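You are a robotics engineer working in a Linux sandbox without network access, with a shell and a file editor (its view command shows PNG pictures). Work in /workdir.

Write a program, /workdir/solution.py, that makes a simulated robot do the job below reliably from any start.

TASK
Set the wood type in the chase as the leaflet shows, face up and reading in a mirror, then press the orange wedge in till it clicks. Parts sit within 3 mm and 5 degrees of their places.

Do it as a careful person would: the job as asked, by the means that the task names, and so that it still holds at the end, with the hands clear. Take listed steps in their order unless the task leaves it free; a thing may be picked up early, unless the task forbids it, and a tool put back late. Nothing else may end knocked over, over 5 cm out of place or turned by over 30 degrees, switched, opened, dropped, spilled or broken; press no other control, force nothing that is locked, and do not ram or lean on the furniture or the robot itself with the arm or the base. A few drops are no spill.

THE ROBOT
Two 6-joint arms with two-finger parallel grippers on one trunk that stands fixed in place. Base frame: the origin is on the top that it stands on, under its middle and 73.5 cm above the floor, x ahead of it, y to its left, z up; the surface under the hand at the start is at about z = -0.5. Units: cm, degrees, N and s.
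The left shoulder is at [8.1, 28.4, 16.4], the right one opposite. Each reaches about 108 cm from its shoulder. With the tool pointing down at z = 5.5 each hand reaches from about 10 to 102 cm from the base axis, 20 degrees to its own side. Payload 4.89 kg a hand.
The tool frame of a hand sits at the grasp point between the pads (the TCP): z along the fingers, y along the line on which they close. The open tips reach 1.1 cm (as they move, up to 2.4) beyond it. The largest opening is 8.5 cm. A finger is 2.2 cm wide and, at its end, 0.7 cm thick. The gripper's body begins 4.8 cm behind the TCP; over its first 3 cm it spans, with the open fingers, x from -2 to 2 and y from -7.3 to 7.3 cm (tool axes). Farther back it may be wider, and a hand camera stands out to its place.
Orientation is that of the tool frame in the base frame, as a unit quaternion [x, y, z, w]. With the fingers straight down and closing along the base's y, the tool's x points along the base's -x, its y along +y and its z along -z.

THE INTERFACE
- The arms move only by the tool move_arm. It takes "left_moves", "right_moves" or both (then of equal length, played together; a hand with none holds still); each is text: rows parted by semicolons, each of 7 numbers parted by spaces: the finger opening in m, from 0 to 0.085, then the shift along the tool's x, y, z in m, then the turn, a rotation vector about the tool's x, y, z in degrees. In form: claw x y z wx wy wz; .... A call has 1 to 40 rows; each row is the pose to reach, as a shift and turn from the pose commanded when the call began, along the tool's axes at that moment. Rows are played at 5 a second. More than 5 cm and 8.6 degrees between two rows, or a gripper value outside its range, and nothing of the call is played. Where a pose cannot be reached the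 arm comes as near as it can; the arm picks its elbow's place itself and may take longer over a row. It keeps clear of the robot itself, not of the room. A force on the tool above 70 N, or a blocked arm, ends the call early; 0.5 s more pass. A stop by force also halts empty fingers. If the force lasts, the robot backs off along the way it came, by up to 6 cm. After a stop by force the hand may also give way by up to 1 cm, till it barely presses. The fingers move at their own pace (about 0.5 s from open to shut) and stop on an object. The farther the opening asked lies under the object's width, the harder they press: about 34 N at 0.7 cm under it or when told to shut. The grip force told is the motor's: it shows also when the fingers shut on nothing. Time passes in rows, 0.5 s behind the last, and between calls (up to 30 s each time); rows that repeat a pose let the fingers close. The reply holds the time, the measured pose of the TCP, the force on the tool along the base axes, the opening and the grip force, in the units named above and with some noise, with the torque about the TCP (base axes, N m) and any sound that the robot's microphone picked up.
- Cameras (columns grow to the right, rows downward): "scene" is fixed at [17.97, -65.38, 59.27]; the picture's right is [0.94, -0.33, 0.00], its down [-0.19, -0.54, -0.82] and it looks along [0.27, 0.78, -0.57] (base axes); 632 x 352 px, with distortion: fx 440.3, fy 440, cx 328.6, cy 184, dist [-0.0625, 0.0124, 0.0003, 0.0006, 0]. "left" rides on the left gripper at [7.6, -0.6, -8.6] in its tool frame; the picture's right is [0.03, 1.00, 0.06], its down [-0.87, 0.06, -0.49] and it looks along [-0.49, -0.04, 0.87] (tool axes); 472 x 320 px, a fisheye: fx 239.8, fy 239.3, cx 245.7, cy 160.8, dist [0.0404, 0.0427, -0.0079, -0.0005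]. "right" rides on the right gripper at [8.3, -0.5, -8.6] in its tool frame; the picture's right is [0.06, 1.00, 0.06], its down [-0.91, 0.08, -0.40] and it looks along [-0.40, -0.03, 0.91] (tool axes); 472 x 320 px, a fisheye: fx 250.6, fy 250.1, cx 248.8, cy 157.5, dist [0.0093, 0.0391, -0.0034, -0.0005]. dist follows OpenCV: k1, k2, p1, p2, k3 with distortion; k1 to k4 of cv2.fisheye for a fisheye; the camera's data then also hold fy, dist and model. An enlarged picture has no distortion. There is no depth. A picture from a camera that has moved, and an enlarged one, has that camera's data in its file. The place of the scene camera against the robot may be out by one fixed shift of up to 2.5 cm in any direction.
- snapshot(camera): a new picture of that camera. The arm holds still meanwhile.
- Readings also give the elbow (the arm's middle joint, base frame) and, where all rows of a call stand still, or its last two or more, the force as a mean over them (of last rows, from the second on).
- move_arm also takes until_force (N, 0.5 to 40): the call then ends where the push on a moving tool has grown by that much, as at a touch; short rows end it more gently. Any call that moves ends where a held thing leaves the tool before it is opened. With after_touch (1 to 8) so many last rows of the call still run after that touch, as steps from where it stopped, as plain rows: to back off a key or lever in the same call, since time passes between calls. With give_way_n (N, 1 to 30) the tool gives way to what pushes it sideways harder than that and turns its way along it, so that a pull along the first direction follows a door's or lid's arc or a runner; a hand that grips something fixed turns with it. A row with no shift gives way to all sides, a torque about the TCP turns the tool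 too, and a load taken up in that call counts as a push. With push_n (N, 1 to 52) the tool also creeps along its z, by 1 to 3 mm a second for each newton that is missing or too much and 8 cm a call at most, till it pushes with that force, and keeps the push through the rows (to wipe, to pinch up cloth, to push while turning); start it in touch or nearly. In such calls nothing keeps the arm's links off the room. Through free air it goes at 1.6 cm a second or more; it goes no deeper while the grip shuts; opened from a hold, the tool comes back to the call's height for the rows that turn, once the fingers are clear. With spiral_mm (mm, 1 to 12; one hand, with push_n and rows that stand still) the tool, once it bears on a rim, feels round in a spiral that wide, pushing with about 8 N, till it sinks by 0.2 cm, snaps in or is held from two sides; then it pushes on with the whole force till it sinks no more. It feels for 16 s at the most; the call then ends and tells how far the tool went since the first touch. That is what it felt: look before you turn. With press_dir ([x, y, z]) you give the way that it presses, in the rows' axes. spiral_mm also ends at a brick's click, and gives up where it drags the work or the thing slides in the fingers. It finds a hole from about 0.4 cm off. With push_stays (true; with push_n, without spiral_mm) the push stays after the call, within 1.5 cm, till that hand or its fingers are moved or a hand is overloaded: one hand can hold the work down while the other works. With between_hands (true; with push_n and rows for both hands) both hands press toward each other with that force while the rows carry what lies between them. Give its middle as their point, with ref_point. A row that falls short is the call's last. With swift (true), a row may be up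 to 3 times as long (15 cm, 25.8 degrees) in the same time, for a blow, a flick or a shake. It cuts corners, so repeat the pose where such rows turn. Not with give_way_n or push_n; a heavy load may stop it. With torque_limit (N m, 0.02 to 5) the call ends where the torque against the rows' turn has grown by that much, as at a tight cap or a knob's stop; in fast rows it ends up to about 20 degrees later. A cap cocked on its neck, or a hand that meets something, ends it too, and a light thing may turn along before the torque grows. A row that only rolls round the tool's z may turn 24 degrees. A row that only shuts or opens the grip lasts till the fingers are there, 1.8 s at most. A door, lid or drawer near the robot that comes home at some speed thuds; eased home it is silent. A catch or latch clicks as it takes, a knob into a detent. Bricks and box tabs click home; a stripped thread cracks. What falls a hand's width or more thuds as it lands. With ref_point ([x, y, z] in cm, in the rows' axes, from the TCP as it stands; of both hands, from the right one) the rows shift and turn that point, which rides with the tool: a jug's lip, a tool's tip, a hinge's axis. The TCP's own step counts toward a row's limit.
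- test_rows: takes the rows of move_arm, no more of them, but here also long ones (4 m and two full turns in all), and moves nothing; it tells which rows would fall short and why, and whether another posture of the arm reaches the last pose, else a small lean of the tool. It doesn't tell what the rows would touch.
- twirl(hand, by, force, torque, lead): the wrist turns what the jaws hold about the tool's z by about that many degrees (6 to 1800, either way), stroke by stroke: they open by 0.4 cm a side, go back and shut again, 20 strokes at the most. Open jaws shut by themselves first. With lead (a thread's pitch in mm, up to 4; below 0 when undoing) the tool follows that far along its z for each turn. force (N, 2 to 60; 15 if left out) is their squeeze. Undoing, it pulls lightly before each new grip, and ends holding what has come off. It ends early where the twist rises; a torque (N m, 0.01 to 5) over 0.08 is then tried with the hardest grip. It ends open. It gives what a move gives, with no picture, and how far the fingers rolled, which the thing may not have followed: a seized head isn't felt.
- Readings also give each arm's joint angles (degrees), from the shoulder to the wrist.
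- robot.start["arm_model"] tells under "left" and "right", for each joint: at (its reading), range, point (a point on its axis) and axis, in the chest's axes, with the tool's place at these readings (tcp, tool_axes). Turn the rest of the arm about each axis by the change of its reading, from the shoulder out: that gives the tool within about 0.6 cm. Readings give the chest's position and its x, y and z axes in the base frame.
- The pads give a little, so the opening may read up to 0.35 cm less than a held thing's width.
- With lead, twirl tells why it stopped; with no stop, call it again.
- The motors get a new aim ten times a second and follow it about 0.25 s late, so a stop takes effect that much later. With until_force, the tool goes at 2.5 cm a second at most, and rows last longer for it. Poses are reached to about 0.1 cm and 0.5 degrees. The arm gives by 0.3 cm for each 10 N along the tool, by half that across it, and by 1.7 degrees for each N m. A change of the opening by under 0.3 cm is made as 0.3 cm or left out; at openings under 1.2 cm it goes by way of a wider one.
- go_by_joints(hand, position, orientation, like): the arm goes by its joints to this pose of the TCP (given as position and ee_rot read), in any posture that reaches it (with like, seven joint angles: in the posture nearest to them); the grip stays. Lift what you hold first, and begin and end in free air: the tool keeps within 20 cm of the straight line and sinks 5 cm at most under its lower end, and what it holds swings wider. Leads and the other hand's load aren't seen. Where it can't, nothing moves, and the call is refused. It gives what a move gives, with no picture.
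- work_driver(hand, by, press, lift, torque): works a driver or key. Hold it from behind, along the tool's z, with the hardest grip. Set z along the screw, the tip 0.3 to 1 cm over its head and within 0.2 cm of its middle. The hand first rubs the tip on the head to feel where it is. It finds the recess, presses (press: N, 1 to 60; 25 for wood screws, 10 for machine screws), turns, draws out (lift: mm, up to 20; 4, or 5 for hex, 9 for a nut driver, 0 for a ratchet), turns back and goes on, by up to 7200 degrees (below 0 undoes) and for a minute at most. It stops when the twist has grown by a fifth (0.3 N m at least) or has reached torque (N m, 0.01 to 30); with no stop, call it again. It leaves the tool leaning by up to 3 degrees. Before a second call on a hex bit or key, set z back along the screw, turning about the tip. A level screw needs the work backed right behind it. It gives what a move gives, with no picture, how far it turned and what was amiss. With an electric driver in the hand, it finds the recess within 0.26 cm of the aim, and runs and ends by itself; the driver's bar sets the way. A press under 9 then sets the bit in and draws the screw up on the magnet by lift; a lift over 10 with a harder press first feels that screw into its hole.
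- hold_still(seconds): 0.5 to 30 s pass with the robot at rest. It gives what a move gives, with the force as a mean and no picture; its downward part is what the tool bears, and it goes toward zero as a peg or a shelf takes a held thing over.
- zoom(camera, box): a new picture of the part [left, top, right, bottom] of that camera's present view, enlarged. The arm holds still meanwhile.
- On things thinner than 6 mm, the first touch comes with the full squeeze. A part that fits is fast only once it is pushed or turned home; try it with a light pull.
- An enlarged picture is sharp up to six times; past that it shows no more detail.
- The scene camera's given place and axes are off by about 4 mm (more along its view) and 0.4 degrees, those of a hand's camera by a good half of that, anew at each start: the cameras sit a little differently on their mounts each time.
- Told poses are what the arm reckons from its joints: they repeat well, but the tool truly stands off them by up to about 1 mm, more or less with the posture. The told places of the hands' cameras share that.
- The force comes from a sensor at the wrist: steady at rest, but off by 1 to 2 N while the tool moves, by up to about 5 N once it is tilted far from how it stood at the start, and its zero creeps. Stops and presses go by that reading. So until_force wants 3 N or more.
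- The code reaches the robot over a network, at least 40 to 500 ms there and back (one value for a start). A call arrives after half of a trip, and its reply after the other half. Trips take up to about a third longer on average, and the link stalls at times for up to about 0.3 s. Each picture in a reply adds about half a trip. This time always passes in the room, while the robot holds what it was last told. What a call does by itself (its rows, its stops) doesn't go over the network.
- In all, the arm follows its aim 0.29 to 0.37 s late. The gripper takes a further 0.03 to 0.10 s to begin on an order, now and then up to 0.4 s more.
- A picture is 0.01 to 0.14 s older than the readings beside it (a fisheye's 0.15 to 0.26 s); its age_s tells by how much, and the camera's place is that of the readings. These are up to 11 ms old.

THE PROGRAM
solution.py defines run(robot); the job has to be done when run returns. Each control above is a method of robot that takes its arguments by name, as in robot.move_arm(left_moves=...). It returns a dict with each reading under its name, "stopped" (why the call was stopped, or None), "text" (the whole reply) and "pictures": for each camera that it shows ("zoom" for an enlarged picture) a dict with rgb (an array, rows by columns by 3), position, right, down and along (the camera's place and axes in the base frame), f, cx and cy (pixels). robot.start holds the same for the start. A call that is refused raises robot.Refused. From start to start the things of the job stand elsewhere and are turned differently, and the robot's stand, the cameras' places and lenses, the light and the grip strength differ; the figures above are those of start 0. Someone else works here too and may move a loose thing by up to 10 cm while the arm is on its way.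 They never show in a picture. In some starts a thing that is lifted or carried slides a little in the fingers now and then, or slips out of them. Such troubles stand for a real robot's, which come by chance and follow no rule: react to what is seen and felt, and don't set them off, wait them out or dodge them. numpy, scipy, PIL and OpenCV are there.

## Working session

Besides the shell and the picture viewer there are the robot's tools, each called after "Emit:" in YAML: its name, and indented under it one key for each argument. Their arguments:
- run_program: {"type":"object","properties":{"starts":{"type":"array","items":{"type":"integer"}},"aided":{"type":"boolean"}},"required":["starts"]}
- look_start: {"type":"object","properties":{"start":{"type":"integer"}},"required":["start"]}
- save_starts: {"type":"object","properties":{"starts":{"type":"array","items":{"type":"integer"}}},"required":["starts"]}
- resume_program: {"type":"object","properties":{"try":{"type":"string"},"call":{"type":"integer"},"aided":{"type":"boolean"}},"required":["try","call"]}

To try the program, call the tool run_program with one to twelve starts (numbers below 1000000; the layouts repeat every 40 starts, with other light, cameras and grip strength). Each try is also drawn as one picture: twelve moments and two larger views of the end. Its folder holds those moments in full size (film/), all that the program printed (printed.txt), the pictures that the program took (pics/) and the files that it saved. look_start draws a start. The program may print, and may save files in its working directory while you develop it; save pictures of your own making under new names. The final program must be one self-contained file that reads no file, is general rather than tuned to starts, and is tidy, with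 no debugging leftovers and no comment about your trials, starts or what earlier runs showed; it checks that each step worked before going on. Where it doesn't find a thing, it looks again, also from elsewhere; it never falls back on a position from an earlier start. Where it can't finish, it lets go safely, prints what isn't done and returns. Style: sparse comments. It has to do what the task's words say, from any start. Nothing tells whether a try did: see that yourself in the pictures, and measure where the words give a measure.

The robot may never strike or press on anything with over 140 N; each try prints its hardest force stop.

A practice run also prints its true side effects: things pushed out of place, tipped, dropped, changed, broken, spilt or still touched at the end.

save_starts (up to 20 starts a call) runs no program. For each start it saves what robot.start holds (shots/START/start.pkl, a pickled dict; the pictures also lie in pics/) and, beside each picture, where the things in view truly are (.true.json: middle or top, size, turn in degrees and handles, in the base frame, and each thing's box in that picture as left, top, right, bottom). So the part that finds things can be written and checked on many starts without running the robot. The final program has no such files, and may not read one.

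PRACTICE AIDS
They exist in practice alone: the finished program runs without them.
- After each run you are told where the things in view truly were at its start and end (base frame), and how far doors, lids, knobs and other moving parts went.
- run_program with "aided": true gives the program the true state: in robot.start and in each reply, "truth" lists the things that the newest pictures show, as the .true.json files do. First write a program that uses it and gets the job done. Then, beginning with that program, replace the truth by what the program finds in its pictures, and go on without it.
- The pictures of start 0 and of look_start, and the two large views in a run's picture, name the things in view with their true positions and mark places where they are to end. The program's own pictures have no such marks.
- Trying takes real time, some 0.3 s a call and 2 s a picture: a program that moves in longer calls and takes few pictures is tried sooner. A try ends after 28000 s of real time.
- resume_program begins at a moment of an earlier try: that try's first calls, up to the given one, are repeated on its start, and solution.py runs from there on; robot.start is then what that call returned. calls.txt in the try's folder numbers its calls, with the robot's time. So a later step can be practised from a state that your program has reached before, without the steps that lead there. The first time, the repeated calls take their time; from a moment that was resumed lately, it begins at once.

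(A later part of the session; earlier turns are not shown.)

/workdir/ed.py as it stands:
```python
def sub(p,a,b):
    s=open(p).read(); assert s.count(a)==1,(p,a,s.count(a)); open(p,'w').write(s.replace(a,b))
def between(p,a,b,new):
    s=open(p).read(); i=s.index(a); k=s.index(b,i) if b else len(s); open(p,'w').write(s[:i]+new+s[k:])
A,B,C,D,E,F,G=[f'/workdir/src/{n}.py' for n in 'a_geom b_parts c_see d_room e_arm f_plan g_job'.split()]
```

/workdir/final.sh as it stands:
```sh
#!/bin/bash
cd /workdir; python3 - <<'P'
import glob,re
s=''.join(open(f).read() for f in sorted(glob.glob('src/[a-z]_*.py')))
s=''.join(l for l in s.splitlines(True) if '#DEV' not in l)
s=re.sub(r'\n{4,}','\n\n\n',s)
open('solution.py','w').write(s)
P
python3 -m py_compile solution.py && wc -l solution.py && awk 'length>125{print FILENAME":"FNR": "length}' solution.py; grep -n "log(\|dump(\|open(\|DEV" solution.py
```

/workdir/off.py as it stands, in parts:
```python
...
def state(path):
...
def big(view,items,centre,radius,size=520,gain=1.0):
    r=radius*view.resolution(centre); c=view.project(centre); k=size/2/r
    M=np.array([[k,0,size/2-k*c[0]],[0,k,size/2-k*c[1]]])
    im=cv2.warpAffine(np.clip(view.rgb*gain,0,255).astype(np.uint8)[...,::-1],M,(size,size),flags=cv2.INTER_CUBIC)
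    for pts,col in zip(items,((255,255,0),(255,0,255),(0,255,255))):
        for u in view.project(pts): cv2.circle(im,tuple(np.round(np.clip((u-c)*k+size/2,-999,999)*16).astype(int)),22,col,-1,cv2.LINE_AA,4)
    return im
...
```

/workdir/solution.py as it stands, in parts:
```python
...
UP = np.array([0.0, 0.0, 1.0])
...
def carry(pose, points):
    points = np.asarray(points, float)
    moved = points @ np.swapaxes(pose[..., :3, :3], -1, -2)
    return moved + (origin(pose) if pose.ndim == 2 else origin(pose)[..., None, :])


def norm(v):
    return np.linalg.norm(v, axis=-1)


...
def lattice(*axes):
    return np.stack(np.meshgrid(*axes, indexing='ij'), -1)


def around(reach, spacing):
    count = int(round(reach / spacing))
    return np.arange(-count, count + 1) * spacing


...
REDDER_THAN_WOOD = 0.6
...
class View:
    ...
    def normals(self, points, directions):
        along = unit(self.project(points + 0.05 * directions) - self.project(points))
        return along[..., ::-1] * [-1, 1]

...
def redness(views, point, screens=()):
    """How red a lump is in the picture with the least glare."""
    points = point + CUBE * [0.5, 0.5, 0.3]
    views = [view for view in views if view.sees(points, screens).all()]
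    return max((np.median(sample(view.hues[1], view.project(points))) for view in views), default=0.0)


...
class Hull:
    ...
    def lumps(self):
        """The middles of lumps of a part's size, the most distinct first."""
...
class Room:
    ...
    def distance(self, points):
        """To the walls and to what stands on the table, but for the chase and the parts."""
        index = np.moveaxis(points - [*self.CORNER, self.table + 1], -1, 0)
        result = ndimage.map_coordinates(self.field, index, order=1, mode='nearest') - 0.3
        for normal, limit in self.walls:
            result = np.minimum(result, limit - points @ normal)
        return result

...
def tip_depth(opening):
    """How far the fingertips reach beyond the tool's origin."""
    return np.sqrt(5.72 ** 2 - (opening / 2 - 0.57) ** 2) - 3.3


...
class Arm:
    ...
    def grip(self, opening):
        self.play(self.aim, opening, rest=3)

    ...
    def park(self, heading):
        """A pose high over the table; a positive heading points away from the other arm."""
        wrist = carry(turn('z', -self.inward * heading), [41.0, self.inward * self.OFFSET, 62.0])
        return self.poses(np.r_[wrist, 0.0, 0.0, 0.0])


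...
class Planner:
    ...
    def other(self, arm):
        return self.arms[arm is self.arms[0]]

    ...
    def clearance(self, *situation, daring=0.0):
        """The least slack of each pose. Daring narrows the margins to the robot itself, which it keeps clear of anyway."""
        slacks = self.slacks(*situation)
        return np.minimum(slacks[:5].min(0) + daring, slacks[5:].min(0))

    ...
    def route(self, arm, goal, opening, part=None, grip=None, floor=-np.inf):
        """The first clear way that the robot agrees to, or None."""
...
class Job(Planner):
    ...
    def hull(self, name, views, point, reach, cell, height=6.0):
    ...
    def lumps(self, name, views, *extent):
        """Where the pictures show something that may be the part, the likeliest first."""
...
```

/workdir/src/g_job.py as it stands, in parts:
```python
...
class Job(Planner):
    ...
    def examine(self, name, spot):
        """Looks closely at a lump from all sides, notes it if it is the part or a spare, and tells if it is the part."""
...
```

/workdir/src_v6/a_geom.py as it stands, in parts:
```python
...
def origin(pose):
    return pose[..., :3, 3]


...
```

```bash
cd /workdir && python3 lg.py 034 | sed 's/\(|v\)\{3,\}/|vvv/g' | cut -c1-700
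```

```text
034_start158 left 6 1.0|ex wedge 0.95|T down [[-0.71, 0.02, 0.74]|A:lR50!|K down [[-0.67, 0.07, 0.89]|O:lR28|LOST U moved|search U|hold wedge 0.73/1.0 SLID [0.04, -0.02, 0.02, -0.14, -1.02, 0.04]|FINAL [] -0.05..0.04 press 54.5
034_start164 left 6 1.0|ex wedge 1.0|O:lR50!|O! meet the robot's body; short by 0.6 cm and 0.0 degrees)"]|U:lR28|hold wedge 0.82/1.0 SLID [0.04, 0.01, 0.01, 0.14, -0.07, -0.02]|FINAL [] -0.1..-0.03 press 28.4
034_start172 left 6 1.0|ex wedge 0.98|LOST T moved|search T|O:lR50!|FINAL [] -0.08..-0.01 press 42.0
034_start173 left 6 1.0|ex wedge 0.97|T:lR28|H:lR15!|N! stopped in row 11 (left hand): the held thing left the tool; the commanded pose is now th|SHORT left [34.17, 11.89, 7.7] [29.33, 20.87, 7.77]|LOST N it left the fingers|search N|ex N 0.88 up [-1.0, 0.01, 0.02]|N:lR1|N:lR45|heart:lR28|O:lR15|hold O 0.74/0.8|U:lR15|wedge! meet the robot's body; short by 0.4 cm and 0.0 degrees)"]|wedge! meet the robot's body; short by 0.3 cm and 0.0 degrees)"]|FINAL [] -0.04..0.02 press 3.8
034_start176 right 6 1.0|ex wedge 0.99|T:rR40|N:rR15|FINAL [] -0.07..0.01 press 35.7
034_start192 right 6 1.0|ex wedge 0.95|H:lR28!|TROUBLE Y it was not gripped|LOST Y moved|search Y|FINAL [] -0.07..-0.01 press 44.2
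034_start204 left 6 1.0|ex wedge 0.99|H down [[-0.66, 0.12, 1.0]|O:lR40!|O! meet the robot's body; short by 0.7 cm and 0.0 degrees)"]|hold O 0.74/0.81|U:lR15|U down [[-0.69, 0.02, 0.9]|FINAL [] -0.09..-0.03 press 27.5
034_start212 left 6 1.0|ex wedge 0.92|O:lR50!|FINAL [] -0.04..0.02 press 12.7
034_start232 right 6 1.0|ex wedge 0.97|H:lR28!|LOST K moved|search K|hold K 0.64/0.67|hold U 0.61/0.73|FINAL [] -0.02..0.04 press 54.0
034_start244 left 6 1.0|ex wedge 0.99|hold K 0.6/0.96 SLID [0.07, -0.01, -0.42, -0.15, 0.22, -0.14]|TROUBLE Y it was not gripped|LOST Y moved|search Y|O:lR50!|O! meet the robot's body; short by 0.7 cm and 0.0 degrees)"]|U:lR28|hold wedge 0.76/1.0 SLID [-0.09, 0.01, -0.02, 0.17, 0.77, 0.02]|FINAL [] -0.09..-0.0 press 22.5
034_start252 left 6 1.0|ex wedge 1.0|O:lR50!|FINAL [] -0.06..0.02 press 50.0
034_start272 right 6 1.0|ex wedge 0.99|hold T 0.62/0.83 SLID [0.12, 0.06, -0.53, -0.22, 1.06, 0.08]|H:lR28!|hold N 0.74/0.77|U! stopped in row 17 (right hand): the held thing left the tool; the commanded pose is now t|SHORT right [35.62, 5.95, 7.51] [26.29, 15.27, 7.63]|LOST U it left the fingers|search U|FINAL [] -0.02..0.06 press 10.9
```

```bash
cd /workdir && ls runs/034_start173/*.pkl && cat mont.py && python3 - <<'E'
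from off import *
ims=[]
for f in sorted(glob.glob('runs/034_start173/*examine.pkl'))+sorted(glob.glob('runs/033_start149/*examine.pkl')):
    j,s=state(f)
    if s['name']=='wedge': continue
    for v in s['views']: ims.append(big(v,[],origin(s['pose']),2.8,320))
ims=ims[:12]
while len(ims)%4: ims.append(ims[0]*0)
cv2.imwrite('v/nick.png',np.vstack([np.hstack(ims[k:k+4]) for k in range(0,len(ims),4)]))
E
sed -n 1,58p src/b_parts.py
```

```text
runs/034_start173/01_stock.pkl
runs/034_start173/02_examine.pkl
runs/034_start173/03_hold.pkl
runs/034_start173/04_search.pkl
runs/034_start173/05_examine.pkl
runs/034_start173/06_hold.pkl
runs/034_start173/07_hold.pkl
runs/034_start173/08_hold.pkl
import cv2, numpy as np, sys, glob
def mont(files, out, cols=3, size=None, flip=False, label=True):
    ims=[]
    for f in files:
        im=cv2.imread(f) if isinstance(f,str) else f
        if flip: im=np.ascontiguousarray(im[::-1,::-1])
        if size: 
            s=size/max(im.shape[:2]); im=cv2.resize(im,None,fx=s,fy=s,interpolation=cv2.INTER_CUBIC if s>1 else cv2.INTER_AREA)
        if isinstance(f,str) and label: cv2.putText(im,f.split('/')[-1][:-4],(3,14),0,0.5,(255,255,0),1)
        ims.append(im)
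    h=max(i.shape[0] for i in ims); w=max(i.shape[1] for i in ims)
    rows=(len(ims)+cols-1)//cols
    M=np.zeros((rows*h,cols*w,3),np.uint8)
    for k,i in enumerate(ims): M[k//cols*h:k//cols*h+i.shape[0],k%cols*w:k%cols*w+i.shape[1]]=i
    cv2.imwrite(out,M)
if __name__=='__main__':
    mont(sys.argv[5:],sys.argv[1],int(sys.argv[2]),int(sys.argv[3]),int(sys.argv[4]))


# ---------------------------------------------------------------- the parts at nominal size

def symmetric(*half):
    return list(half) + [(-x, y) for x, y in half[::-1] if x]


def heart_outline():
    lobe = np.radians(np.linspace(-42, 140, 8))
    return symmetric((0, -1.125), *zip(0.55 + 0.62 * np.cos(lobe), 0.435 + 0.62 * np.sin(lobe)), (0, 0.72))


# The leaflet's order, starting at the yellow arrow.
LINE = ['T', 'H', 'A', 'N', 'K', 'heart', 'Y', 'O', 'U']
WIDTHS = {'T': 2.02, 'H': 2.21, 'A': 2.32, 'N': 2.27, 'K': 2.16, 'heart': 2.7, 'Y': 2.1, 'O': 2.38, 'U': 2.07,
          'E': 1.95, 'L': 1.8, 'wedge': 1.58}
LENGTH, HEIGHT, RELIEF = 3.0, 2.14, 0.18
WEDGE_HEIGHT, CHAMFER = 2.25, (0.25, 0.15, 0.7)
SLOT_LENGTH, SLOT_WIDTH, SLOT_DEPTH, RAIL, RIM_HEIGHT = 22.0, 3.13, 1.0, 1.15, 1.8

# The mirrored faces as seen from above: outline counter-clockwise, then a hole clockwise.
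GLYPHS = {
    'T': [symmetric((0.235, -1.26), (0.235, 0.8), (0.815, 0.8), (0.815, 1.26))],
    'H': [symmetric((0.44, -0.235), (0.44, -1.26), (0.905, -1.26), (0.905, 1.26), (0.44, 1.26), (0.44, 0.235))],
    'A': [symmetric((0.335, -0.795), (0.485, -1.26), (0.96, -1.26), (0.275, 1.26)),
          symmetric((0, 0.455), (0.215, -0.3))],
    'N': [[(0.93, -1.26), (0.93, 1.26), (0.39, 1.26), (-0.45, -0.36), (-0.45, 1.26),
           (-0.93, 1.26), (-0.93, -1.26), (-0.39, -1.26), (0.45, 0.36), (0.45, -1.26)]],
    'K': [[(0.89, -1.26), (0.89, 1.26), (0.42, 1.26), (0.42, 0.345), (-0.28, 1.26), (-0.89, 1.26),
           (-0.12, 0.265), (-0.89, -1.26), (-0.35, -1.26), (0.2, -0.155), (0.42, -0.435), (0.42, -1.26)]],
    'heart': [heart_outline()],
    'Y': [symmetric((0.235, -1.26), (0.235, -0.245), (0.855, 1.15), (0.855, 1.26), (0.405, 1.26), (0, 0.385))],
    'O': [symmetric((0.49, -1.26), (0.975, -0.87), (0.975, 0.87), (0.49, 1.26)),
          symmetric((0.3, 0.79), (0.49, 0.63), (0.49, -0.63), (0.3, -0.79))],
    'U': [symmetric((0.43, -1.26), (0.835, -0.875), (0.835, 1.26), (0.37, 1.26), (0.37, -0.655), (0.21, -0.8))],
    'E': [[(0.76, -1.26), (0.76, 1.26), (-0.76, 1.26), (-0.76, 0.79), (0.33, 0.79), (0.33, 0.235), (-0.45, 0.235),
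           (-0.45, -0.235), (0.33, -0.235), (0.33, -0.79), (-0.76, -0.79), (-0.76, -1.26)]],
    'L': [[(0.7, -1.26), (0.7, 1.26), (0.29, 1.26), (0.29, -0.78), (-0.7, -0.78), (-0.7, -1.26)]],
}
SPARES = ('E', 'L')
REVERSIBLE = ('H', 'N', 'O', 'wedge')


def ring(points):
    return zip(points, np.roll(points, -1, axis=0))


def rectangle(x, y, z):
    return np.array([[x, -y, z], [x, y, z], [-x, y, z], [-x, -y, z]], float)


def trace(edges, spacing, margin):
    """Points along edges (start, end, ...), away from their ends, each with its edge's direction and further data."""
    rows = []
    for a, b, *data in edges:
        length = norm(b - a) - 2 * margin
        count = int(length / spacing + 0.9)
```

View /workdir/v/nick.png

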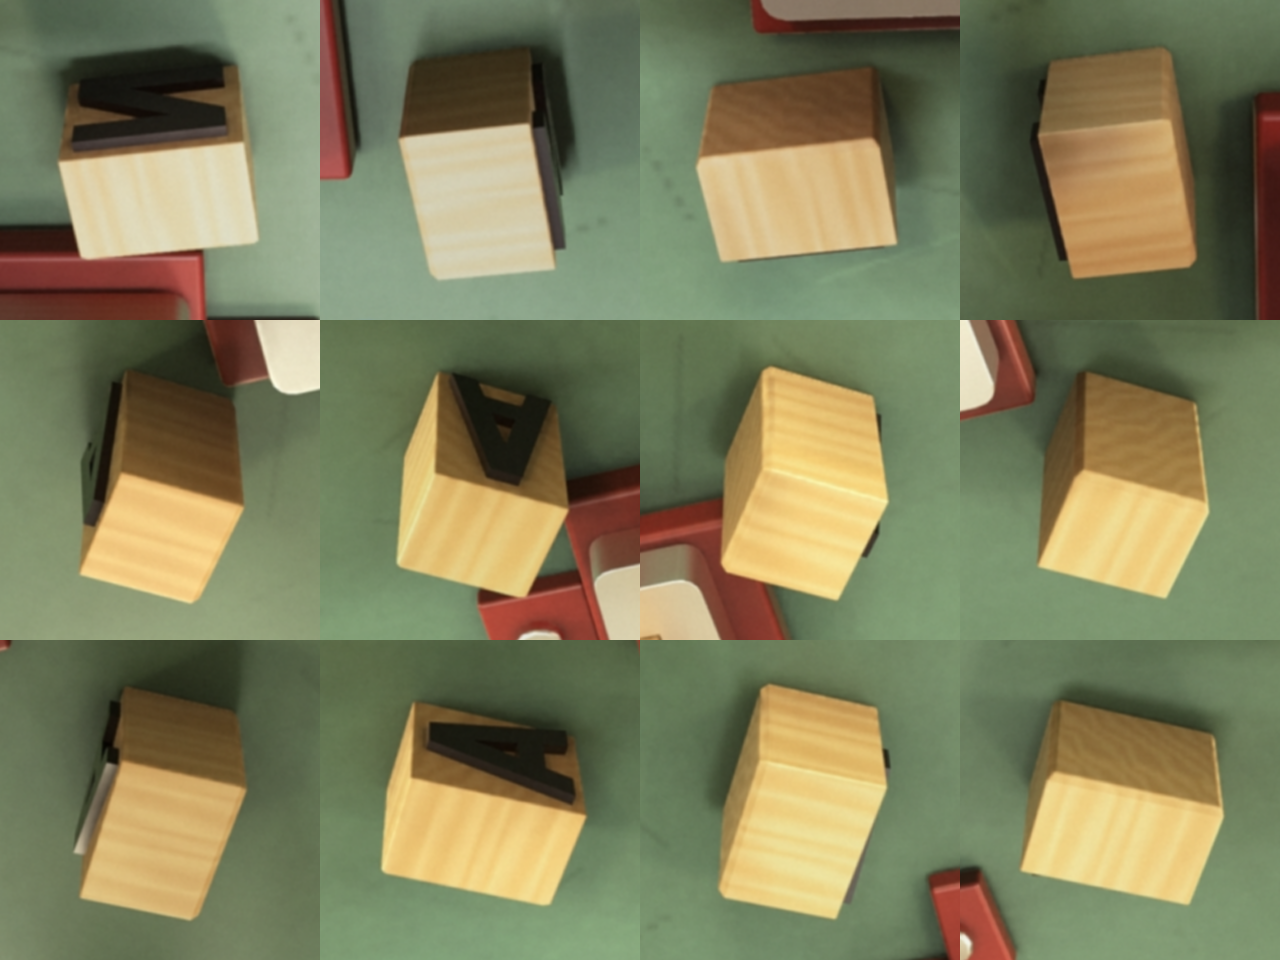

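```bash
cd /workdir && ./final.sh; cat src/a_geom.py src/d_room.py; sed -n 253,290p src/g_job.py
```

```text
1739 solution.py
solution.py:243: 126
solution.py:1225: 127
solution.py:1326: 127
solution.py:1386: 128
333:        return np.log(cv2.GaussianBlur(self.rgb, (0, 0), 0.9) + 8.0)
630:        pale = (colours[..., 1] + 8) / (colours[..., 0] + 8) + np.log(colours[..., 1] + 8) / 4
"""Set THANK(heart)YOU in the chase, mirrored and face up, then lock the line with the wedge.

Lengths are in cm, angles in degrees, forces in N. Poses are 4 x 4 matrices in the base frame.
"""
import contextlib
import functools
import itertools

import cv2
import numpy as np
from numpy.linalg import inv
from scipy import ndimage
from scipy.optimize import least_squares
from scipy.spatial.transform import Rotation

UP = np.array([0.0, 0.0, 1.0])
DOWN = np.diag([-1.0, 1.0, -1.0, 1.0])
CUBE = np.array(list(itertools.product((-1.0, 0.0, 1.0), repeat=3)))


class Trouble(Exception):
    """A step that did not work."""


class Lost(Trouble):
    """A part is not where it was thought to be."""


class Blocked(Trouble):
    """An arm cannot get to a pose."""


# ---------------------------------------------------------------- geometry

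def frame(position=(0.0, 0.0, 0.0), rotation=np.eye(3)):
    shape = np.broadcast_shapes(np.shape(position)[:-1], np.shape(rotation)[:-2])
    pose = np.zeros(shape + (4, 4))
    pose[..., :3, :3], pose[..., :3, 3], pose[..., 3, 3] = rotation, position, 1.0
    return pose


def shift(x=0.0, y=0.0, z=0.0):
    return frame(np.stack(np.broadcast_arrays(x, y, z), -1))


def turn(axis, angle):
    return nudge(np.multiply.outer(angle, np.eye(6)['xyz'.index(axis) + 3]))


def nudge(step):
    """The pose of a shift (3 numbers) and a rotation vector (3 more)."""
    step = np.asarray(step, float)
    return frame(step[..., :3], Rotation.from_rotvec(step[..., 3:], degrees=True).as_matrix())


def step_of(pose):
    spin = Rotation.from_matrix(pose[..., :3, :3]).as_rotvec(degrees=True)
    return np.concatenate([pose[..., :3, 3], spin], -1)


def origin(pose):
    return pose[..., :3, 3]


def carry(pose, points):
    points = np.asarray(points, float)
    moved = points @ np.swapaxes(pose[..., :3, :3], -1, -2)
    return moved + (origin(pose) if pose.ndim == 2 else origin(pose)[..., None, :])


def norm(v):
    return np.linalg.norm(v, axis=-1)


def unit(v):
    return v / (norm(v)[..., None] + 1e-12)


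def wrap(angle):
    return (angle + 180.0) % 360.0 - 180.0


def bearing(v):
    return np.degrees(np.arctan2(v[..., 1], v[..., 0]))


def alike(pose, poses, distance, angle):
    step = step_of(inv(pose) @ poses)
    return (norm(step[..., :3]) < distance) & (norm(step[..., 3:]) < angle)


def levelled(pose):
    """The nearest pose that has one axis upright."""
    axis = pose[:3, np.argmax(np.abs(pose[2, :3]))]
    lean = np.cross(axis * np.sign(axis[2]), UP)
    return frame(origin(pose), Rotation.from_rotvec(unit(lean) * np.arcsin(norm(lean))).as_matrix() @ pose[:3, :3])


def lattice(*axes):
    return np.stack(np.meshgrid(*axes, indexing='ij'), -1)


def around(reach, spacing):
    count = int(round(reach / spacing))
    return np.arange(-count, count + 1) * spacing


def box_distance(points, pose, half):
    excess = np.abs(carry(inv(pose), points)) - half
    return norm(np.maximum(excess, 0.0)) + np.minimum(excess.max(-1), 0.0)


def hidden(eye, points, boxes):
    """Which points lie behind one of the boxes (pose, half size) as seen from the eye."""
    result = np.zeros(len(points), bool)
    for pose, half in boxes:
        start = carry(inv(pose), eye)
        ray = carry(inv(pose), points) - start + 1e-9
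        limits = np.sort([(-half - start) / ray, (half - start) / ray], axis=0)
        result |= limits[0].max(-1) < np.minimum(limits[1].min(-1), 1.0)
    return result


# ---------------------------------------------------------------- the room

NEAREST_WALLS = np.array([[58], [40]])
WALL_MARGIN, FREE_DEPTH = 1.5, 87.0


def shows_table(view, cells):
    """Where a wide picture shows the top: green, and not parted by an edge from the stretch before the robot."""
    logs = view.logs()
    brightest = view.rgb.max(-1)
    grey_fingers = (brightest > 15) & (brightest < 70) & (np.arange(len(logs))[:, None] >= 0.75 * len(logs))
    tone = logs - (np.median(logs[grey_fingers], 0) if grey_fingers.sum() > 200 else 0.0)
    green = (tone @ [-0.75, 1.0, -0.25] > 0.085) & (tone @ [0.0, 1.0, -1.0] > -0.1) & (view.rgb[..., 0] < 244)
    even = norm(np.concatenate(np.gradient(logs, axis=(0, 1)), -1)) < 0.05
    labels, _ = ndimage.label(ndimage.binary_erosion(green & even, disc(1.5)))
    shown = view.shows(cells) & (unit(view.eye - cells)[..., 2] > 0.4)
    column, row = np.moveaxis(np.round(view.project(cells)).astype(int), -1, 0) * shown
    seeds = labels[row, column][shown & np.all(np.abs(cells[..., :2] - [27, 6]) < [12, 46], axis=-1)]
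    top = green & ndimage.binary_dilation(np.isin(labels, seeds[seeds > 0]), disc(4))
    return top[row, column] & shown


def find_walls(sights):
    """The walls ahead and on the left, as normals and distances: square lines along which the top ends.

    Each sight is a picture and the points of the top that it shows.
    """
    def change(view, inner, outer):
        return norm(np.subtract(*sample(view.logs(), view.project(np.array([inner, outer])))))

    normals = turn('z', around(24, 0.5))[:, :3, :2]
    votes = np.where(np.arange(160) < NEAREST_WALLS, -np.inf, np.zeros((len(normals), 1, 1)))
    for (view, top), k in itertools.product(sights, (0, 1)):
        ending = 4 * np.minimum(change(view, top - 0.5 * np.eye(3)[k], top + 2 * np.eye(3)[k]) / 0.15, 1.0) - 3
        votes[:, k] += [np.histogram(top @ normal[:, k], 160, (0, 160), weights=ending)[0] for normal in normals]
    best = np.argmax(votes.max(2).sum(1))
    for normal, rough in zip(normals[best].T, votes[best].argmax(1)):
        limits, sharpness = rough + 1.5 + around(2.0, 0.2), 0.0
        for view, top in sights:
            foot = top[np.abs(top @ normal - rough) < 1]
            points = foot[:, None] + (limits - (foot @ normal)[:, None])[..., None] * normal
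            sharpness += change(view, points - 0.4 * normal, points + 0.4 * normal).sum(0)
        yield normal, limits[np.argmax(sharpness)] - WALL_MARGIN


class Room:
    """Walls, a slanting limit behind the robot, and things taken to stand wherever no picture shows the bare top."""
    CORNER = np.array([-30.0, -100.0])

    def __init__(self, views, chase, known_boxes, bases):
        self.table = chase.table
        self.cells = lattice(self.CORNER[0] + np.arange(130), self.CORNER[1] + np.arange(220), [self.table])[:, :, 0]
        x = self.cells[..., 0]
        shown = [shows_table(view, self.cells) for view in views]
        bare = np.any(shown, axis=0)
        labels, _ = ndimage.label(ndimage.binary_opening(bare, disc(1.5)))
        bare &= ndimage.binary_dilation(labels == np.argmax(np.bincount(labels[labels > 0])), disc(2))
        self.walls = list(find_walls([(view, self.cells[top & bare & (x > 0)]) for view, top in zip(views, shown)]))
        self.walls.append((-self.walls[0][0] - 0.4 * UP, FREE_DEPTH - self.walls[0][1]))
        for pose, half in chase.boxes() + known_boxes:
            bare |= box_distance(self.cells, pose, half) < 1.8
        self.open_top = ndimage.distance_transform_edt(bare & (x > 12))
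        for base in bases:
            bare |= np.abs(self.cells - base)[..., :2].max(-1) < 11
        blocked = ~bare & (x > 8)
        tall = ndimage.binary_dilation(ndimage.binary_opening(blocked & (x > 30), disc(6)), disc(3)) & blocked
        tall |= ndimage.binary_closing(tall, disc(5))
        ahead = self.cells @ self.walls[0][0]
        depth = ahead - ndimage.minimum_filter(np.where(tall, ahead, np.inf), (33, 15))
        blocked &= ~ndimage.binary_dilation(tall, disc(1))
        labels, _ = ndimage.label(ndimage.binary_closing(blocked, disc(2)) | blocked)
        low = np.where(np.bincount(labels.ravel())[labels] > 30, 7.5, 3.0) * (labels > 0)
        self.heights = np.where(tall, np.minimum(2.6 + 1.9 * depth, 29), np.where(x > 17, low, np.minimum(low, 3.0)))
        self.field = ndimage.distance_transform_edt(np.arange(1, 46) > self.heights[..., None])

    def distance(self, points):
        """To the walls and to what stands on the table, but for the chase and the parts."""
        index = np.moveaxis(points - [*self.CORNER, self.table + 1], -1, 0)
        result = ndimage.map_coordinates(self.field, index, order=1, mode='nearest') - 0.3
        for normal, limit in self.walls:
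            result = np.minimum(result, limit - points @ normal)
        return result

    def gap(self, balls):
        return (self.distance(balls[..., :3]) - balls[..., 3]).min(-1)
                yield arm.zoom_at(carry(self.chase.pose, [spots[k][0], 0, 0]), 5.0 if spots[k][2] < 10 else 13.0)

    def poise(self, arm, spot):
        """Brings the shut fingers over a level spot, and returns the pose in which they touch it."""
        pokes = spot @ turn('z', np.array([0, 180])) @ shift(z=tip_depth(0)) @ DOWN
        park, clear = self.park_for(arm, shift(z=3.0) @ pokes)
        poke = pokes[np.argmin(np.abs(arm.posture(pokes) - arm.posture(arm.aim))[:, 5] + 360 * ~clear)]
        self.travel(arm, shift(z=3.0) @ poke, 0.0, park)
        return poke

    def feel_floor(self, arm, chase):
        """The height of the slot's floor, by a light touch of the shut fingers."""
        poke = self.poise(arm, chase.pose)
        touched = arm.line(shift(z=-2.2) @ poke, 0.15, until_force=3.0)
        floor = arm.pose[2, 3] - tip_depth(0)
        log('touch', floor, arm.reading('ft_force'), 'vision', chase.pose[2, 3] - SLOT_DEPTH * chase.scale)  #DEV
        arm.line(shift(z=5.0) @ poke, rest=0)
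        if not touched:
            raise Trouble('the floor of the chase was not felt')
        return floor

    def calibrate(self):
        """Measures the chase from several sides and by touch, along with how the cameras sit. Tells whether it fits."""
        arm, mounts = self.setter, {}
        others = list(self.chase_views(self.other(arm), END_VIEWS))
        views = list(self.chase_views(arm, WHOLE_VIEWS + END_VIEWS))
        if len(views) < 2:
            raise Trouble('the chase is out of reach')
        chase, _ = fit_chase(self.chase, views, (2.4, 2.0, 1.5, 1.0), [1.5, 1.5, 0.7, 2, 0.04])
        chase, _ = fit_chase(chase, views, (0.8, 0.5, 0.3), [0.5, 0.5, 0.15, 1, 0.03], mounts)
        chase.pose[2, 3] = self.feel_floor(arm, chase) + SLOT_DEPTH * chase.scale
        for chosen in (views + others, views):
            chase, support = fit_chase(chase, chosen, (1.1, 0.6, 0.3, 0.15, 0.1), [0.3, 0.3, 0.003, 1, 0.02], mounts)
        if support < 0.75:
            self.chase = chase
            return False
        for holder in self.arms + self.tiles + self.wide_views:
            holder.mount(mounts.get(holder.side, np.eye(4)))
```

```bash
cd /workdir && awk 'length>122{print FNR": "length": "$0}' solution.py; grep -n "#" solution.py; python3 -m pyflakes solution.py 2>&1 | head
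```

```text
198: 125:     sides = [np.array([low[k - 1], low[k], high[k], high[k - 1]]) for low, high in zip(levels, levels[1:]) for k in range(4)]
243: 126:         count = sum(eyes @ normals[:, k].T - np.sum(points * normals[:, k], 1) > 0.06 * norm(eyes)[..., None] for k in (0, 1))
583: 124:     """Fits a part that may lie any way round in the hull. Returns how well edges and letter match, the pose and a score."""
868: 124:             [(0 * elbow - 11 * UP, 7.3), (0 * elbow - 5 * UP, 6.0), (0 * elbow, 6.0), (7 * inward, 6.0), (15 * inward, 6.0)]
881: 123:         return np.concatenate([carry(poses, balls[:, :3]), np.broadcast_to(balls[:, 3:], (len(poses), len(balls), 1))], -1)
1069: 123:         """The least slack of each pose. Daring narrows the margins to the robot itself, which it keeps clear of anyway."""
1124: 123:         jaws = carry(tool, lattice([-1.1, 1.1], around(grip.width / 2, 0.3), tip_depth(grip.width) - np.array([0.1, 0.6])))
1225: 127:             if self.clearance(other, park[None], other.opening, arm.aim) < 0 or self.route(other, park, other.opening) is None:
1326: 127:         balls = np.pad(point + np.linspace(0.1, 1, 12)[:, None] * rays[:, None], [(0, 0), (0, 0), (0, 1)], constant_values=1.5)
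1355: 123:             return free & (points[:, 0] > -1) & (self.room.distance(points + (8.0 * UP if name == 'wedge' else 0.0)) > 0.0)
1371: 125:         return sorted(self.hull(name, views, *extent).lumps(), key=promise if name == 'wedge' else unexplained, reverse=True)
1386: 128:         if found and (name == 'heart' or (name == 'wedge') == (redness(views, origin(found.pose), screens) > REDDER_THAN_WOOD)):
33:# ---------------------------------------------------------------- geometry
124:# ---------------------------------------------------------------- the parts at nominal size
135:# The leaflet's order, starting at the yellow arrow.
143:# The mirrored faces as seen from above: outline counter-clockwise, then a hole clockwise.
277:# ---------------------------------------------------------------- pictures
697:# ---------------------------------------------------------------- the room
784:# ---------------------------------------------------------------- the arms
969:# ---------------------------------------------------------------- planning
1203:# ---------------------------------------------------------------- the job
1219:    # ------------------------------------------------------------ moving
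1249:    # ------------------------------------------------------------ finding things
1512:    # ------------------------------------------------------------ handling
python3.13: No module named pyflakes
```

```bash
cd /workdir && python3 - <<'E'
from ed import *
sub(B,"""    sides = [np.array([low[k - 1], low[k], high[k], high[k - 1]]) for low, high in zip(levels, levels[1:]) for k in range(4)]
""","""    sides = [np.array([low[k - 1], low[k], high[k], high[k - 1]])
             for low, high in zip(levels, levels[1:]) for k in range(4)]
""")
sub(B,"""        count = sum(eyes @ normals[:, k].T - np.sum(points * normals[:, k], 1) > 0.06 * norm(eyes)[..., None] for k in (0, 1))
""","""        grazing = 0.06 * norm(eyes)[..., None]
        count = sum(eyes @ normals[:, k].T - np.sum(points * normals[:, k], 1) > grazing for k in (0, 1))
""")
sub(C,'''    """Fits a part that may lie any way round in the hull. Returns how well edges and letter match, the pose and a score."""''',
 '''    """Fits a part that may lie any way round in the hull. Returns the match of edges and letter, pose and score."""''')
sub(E,"""            [(0 * elbow - 11 * UP, 7.3), (0 * elbow - 5 * UP, 6.0), (0 * elbow, 6.0), (7 * inward, 6.0), (15 * inward, 6.0)]
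""","""            [(0 * elbow - 11 * UP, 7.3), (0 * elbow - 5 * UP, 6.0)] + [(k * inward, 6.0) for k in (0, 7, 15)]
""")
sub(E,"""        return np.concatenate([carry(poses, balls[:, :3]), np.broadcast_to(balls[:, 3:], (len(poses), len(balls), 1))], -1)
""","""        radii = np.broadcast_to(balls[:, 3:], (len(poses), len(balls), 1))
        return np.concatenate([carry(poses, balls[:, :3]), radii], -1)
""")
sub(F,'''"""The least slack of each pose. Daring narrows the margins to the robot itself, which it keeps clear of anyway."""''',
 '''"""The least slack of each pose. Daring narrows the margins to the robot, which keeps clear of itself anyway."""''')
sub(F,"""        jaws = carry(tool, lattice([-1.1, 1.1], around(grip.width / 2, 0.3), tip_depth(grip.width) - np.array([0.1, 0.6])))
""","""        depths = tip_depth(grip.width) - np.array([0.1, 0.6])
        jaws = carry(tool, lattice([-1.1, 1.1], around(grip.width / 2, 0.3), depths))
""")
sub(G,"""            if self.clearance(other, park[None], other.opening, arm.aim) < 0 or self.route(other, park, other.opening) is None:
""","""            in_the_way = self.clearance(other, park[None], other.opening, arm.aim) < 0
            if in_the_way or self.route(other, park, other.opening) is None:
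""")
sub(G,"""        balls = np.pad(point + np.linspace(0.1, 1, 12)[:, None] * rays[:, None], [(0, 0), (0, 0), (0, 1)], constant_values=1.5)
""","""        along_rays = point + np.linspace(0.1, 1, 12)[:, None] * rays[:, None]
        balls = np.pad(along_rays, [(0, 0), (0, 0), (0, 1)], constant_values=1.5)
""")
sub(G,"""            return free & (points[:, 0] > -1) & (self.room.distance(points + (8.0 * UP if name == 'wedge' else 0.0)) > 0.0)
""","""            raised = points + (8.0 * UP if name == 'wedge' else 0.0)
            return free & (points[:, 0] > -1) & (self.room.distance(raised) > 0.0)
""")
sub(G,"""        return sorted(self.hull(name, views, *extent).lumps(), key=promise if name == 'wedge' else unexplained, reverse=True)
""","""        spots = self.hull(name, views, *extent).lumps()
        return sorted(spots, key=promise if name == 'wedge' else unexplained, reverse=True)
""")
sub(G,"""        if found and (name == 'heart' or (name == 'wedge') == (redness(views, origin(found.pose), screens) > REDDER_THAN_WOOD)):
""","""        is_red = found is not None and redness(views, origin(found.pose), screens) > REDDER_THAN_WOOD
        if found is not None and (name == 'heart' or is_red == (name == 'wedge')):
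""")
E
./final.sh; rm -rf src_v6; cp -r src src_v6; md5sum solution.py; grep -n "def route" -A5 solution.py | tail -7; tail -22 solution.py
```

```text
1748 solution.py
335:        return np.log(cv2.GaussianBlur(self.rgb, (0, 0), 0.9) + 8.0)
632:        pale = (colours[..., 1] + 8) / (colours[..., 0] + 8) + np.log(colours[..., 1] + 8) / 4
2683ca2bd2b2c3768fbcc743589dac31  solution.py
--
1099:    def route(self, arm, goal, opening, part=None, grip=None, floor=-np.inf):
1100-        """The first clear way that the robot agrees to, or None."""
1101-        ways = self.routes(arm, goal, opening, part, grip, floor)
1102-        return next((rows for rows in ways if arm.can_follow(rows, opening)), None)
1103-
1104-    def resting_poses(self, part, attitude):
        astray = self.unseated(LINE + ['wedge'])
        if astray:
            raise Trouble('out of place after locking: ' + ', '.join(astray))

    def withdraw(self):
        if self.setter is not None:
            with contextlib.suppress(Trouble):
                for arm in self.arms:
                    self.unload(arm)
                self.back_off()
                self.travel(self.setter, self.parks(self.setter)[0], 8.5)


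def run(robot):
    job = Job(robot)
    try:
        job.work()
        print('The line is set and the wedge has clicked in.')
    except Exception as trouble:
        waiting = [name for name in LINE + ['wedge'] if name not in job.parts or not job.parts[name].seated]
        print(f'Not done: {trouble}. Not set: {", ".join(waiting) or "nothing"}.')
    job.withdraw()
```

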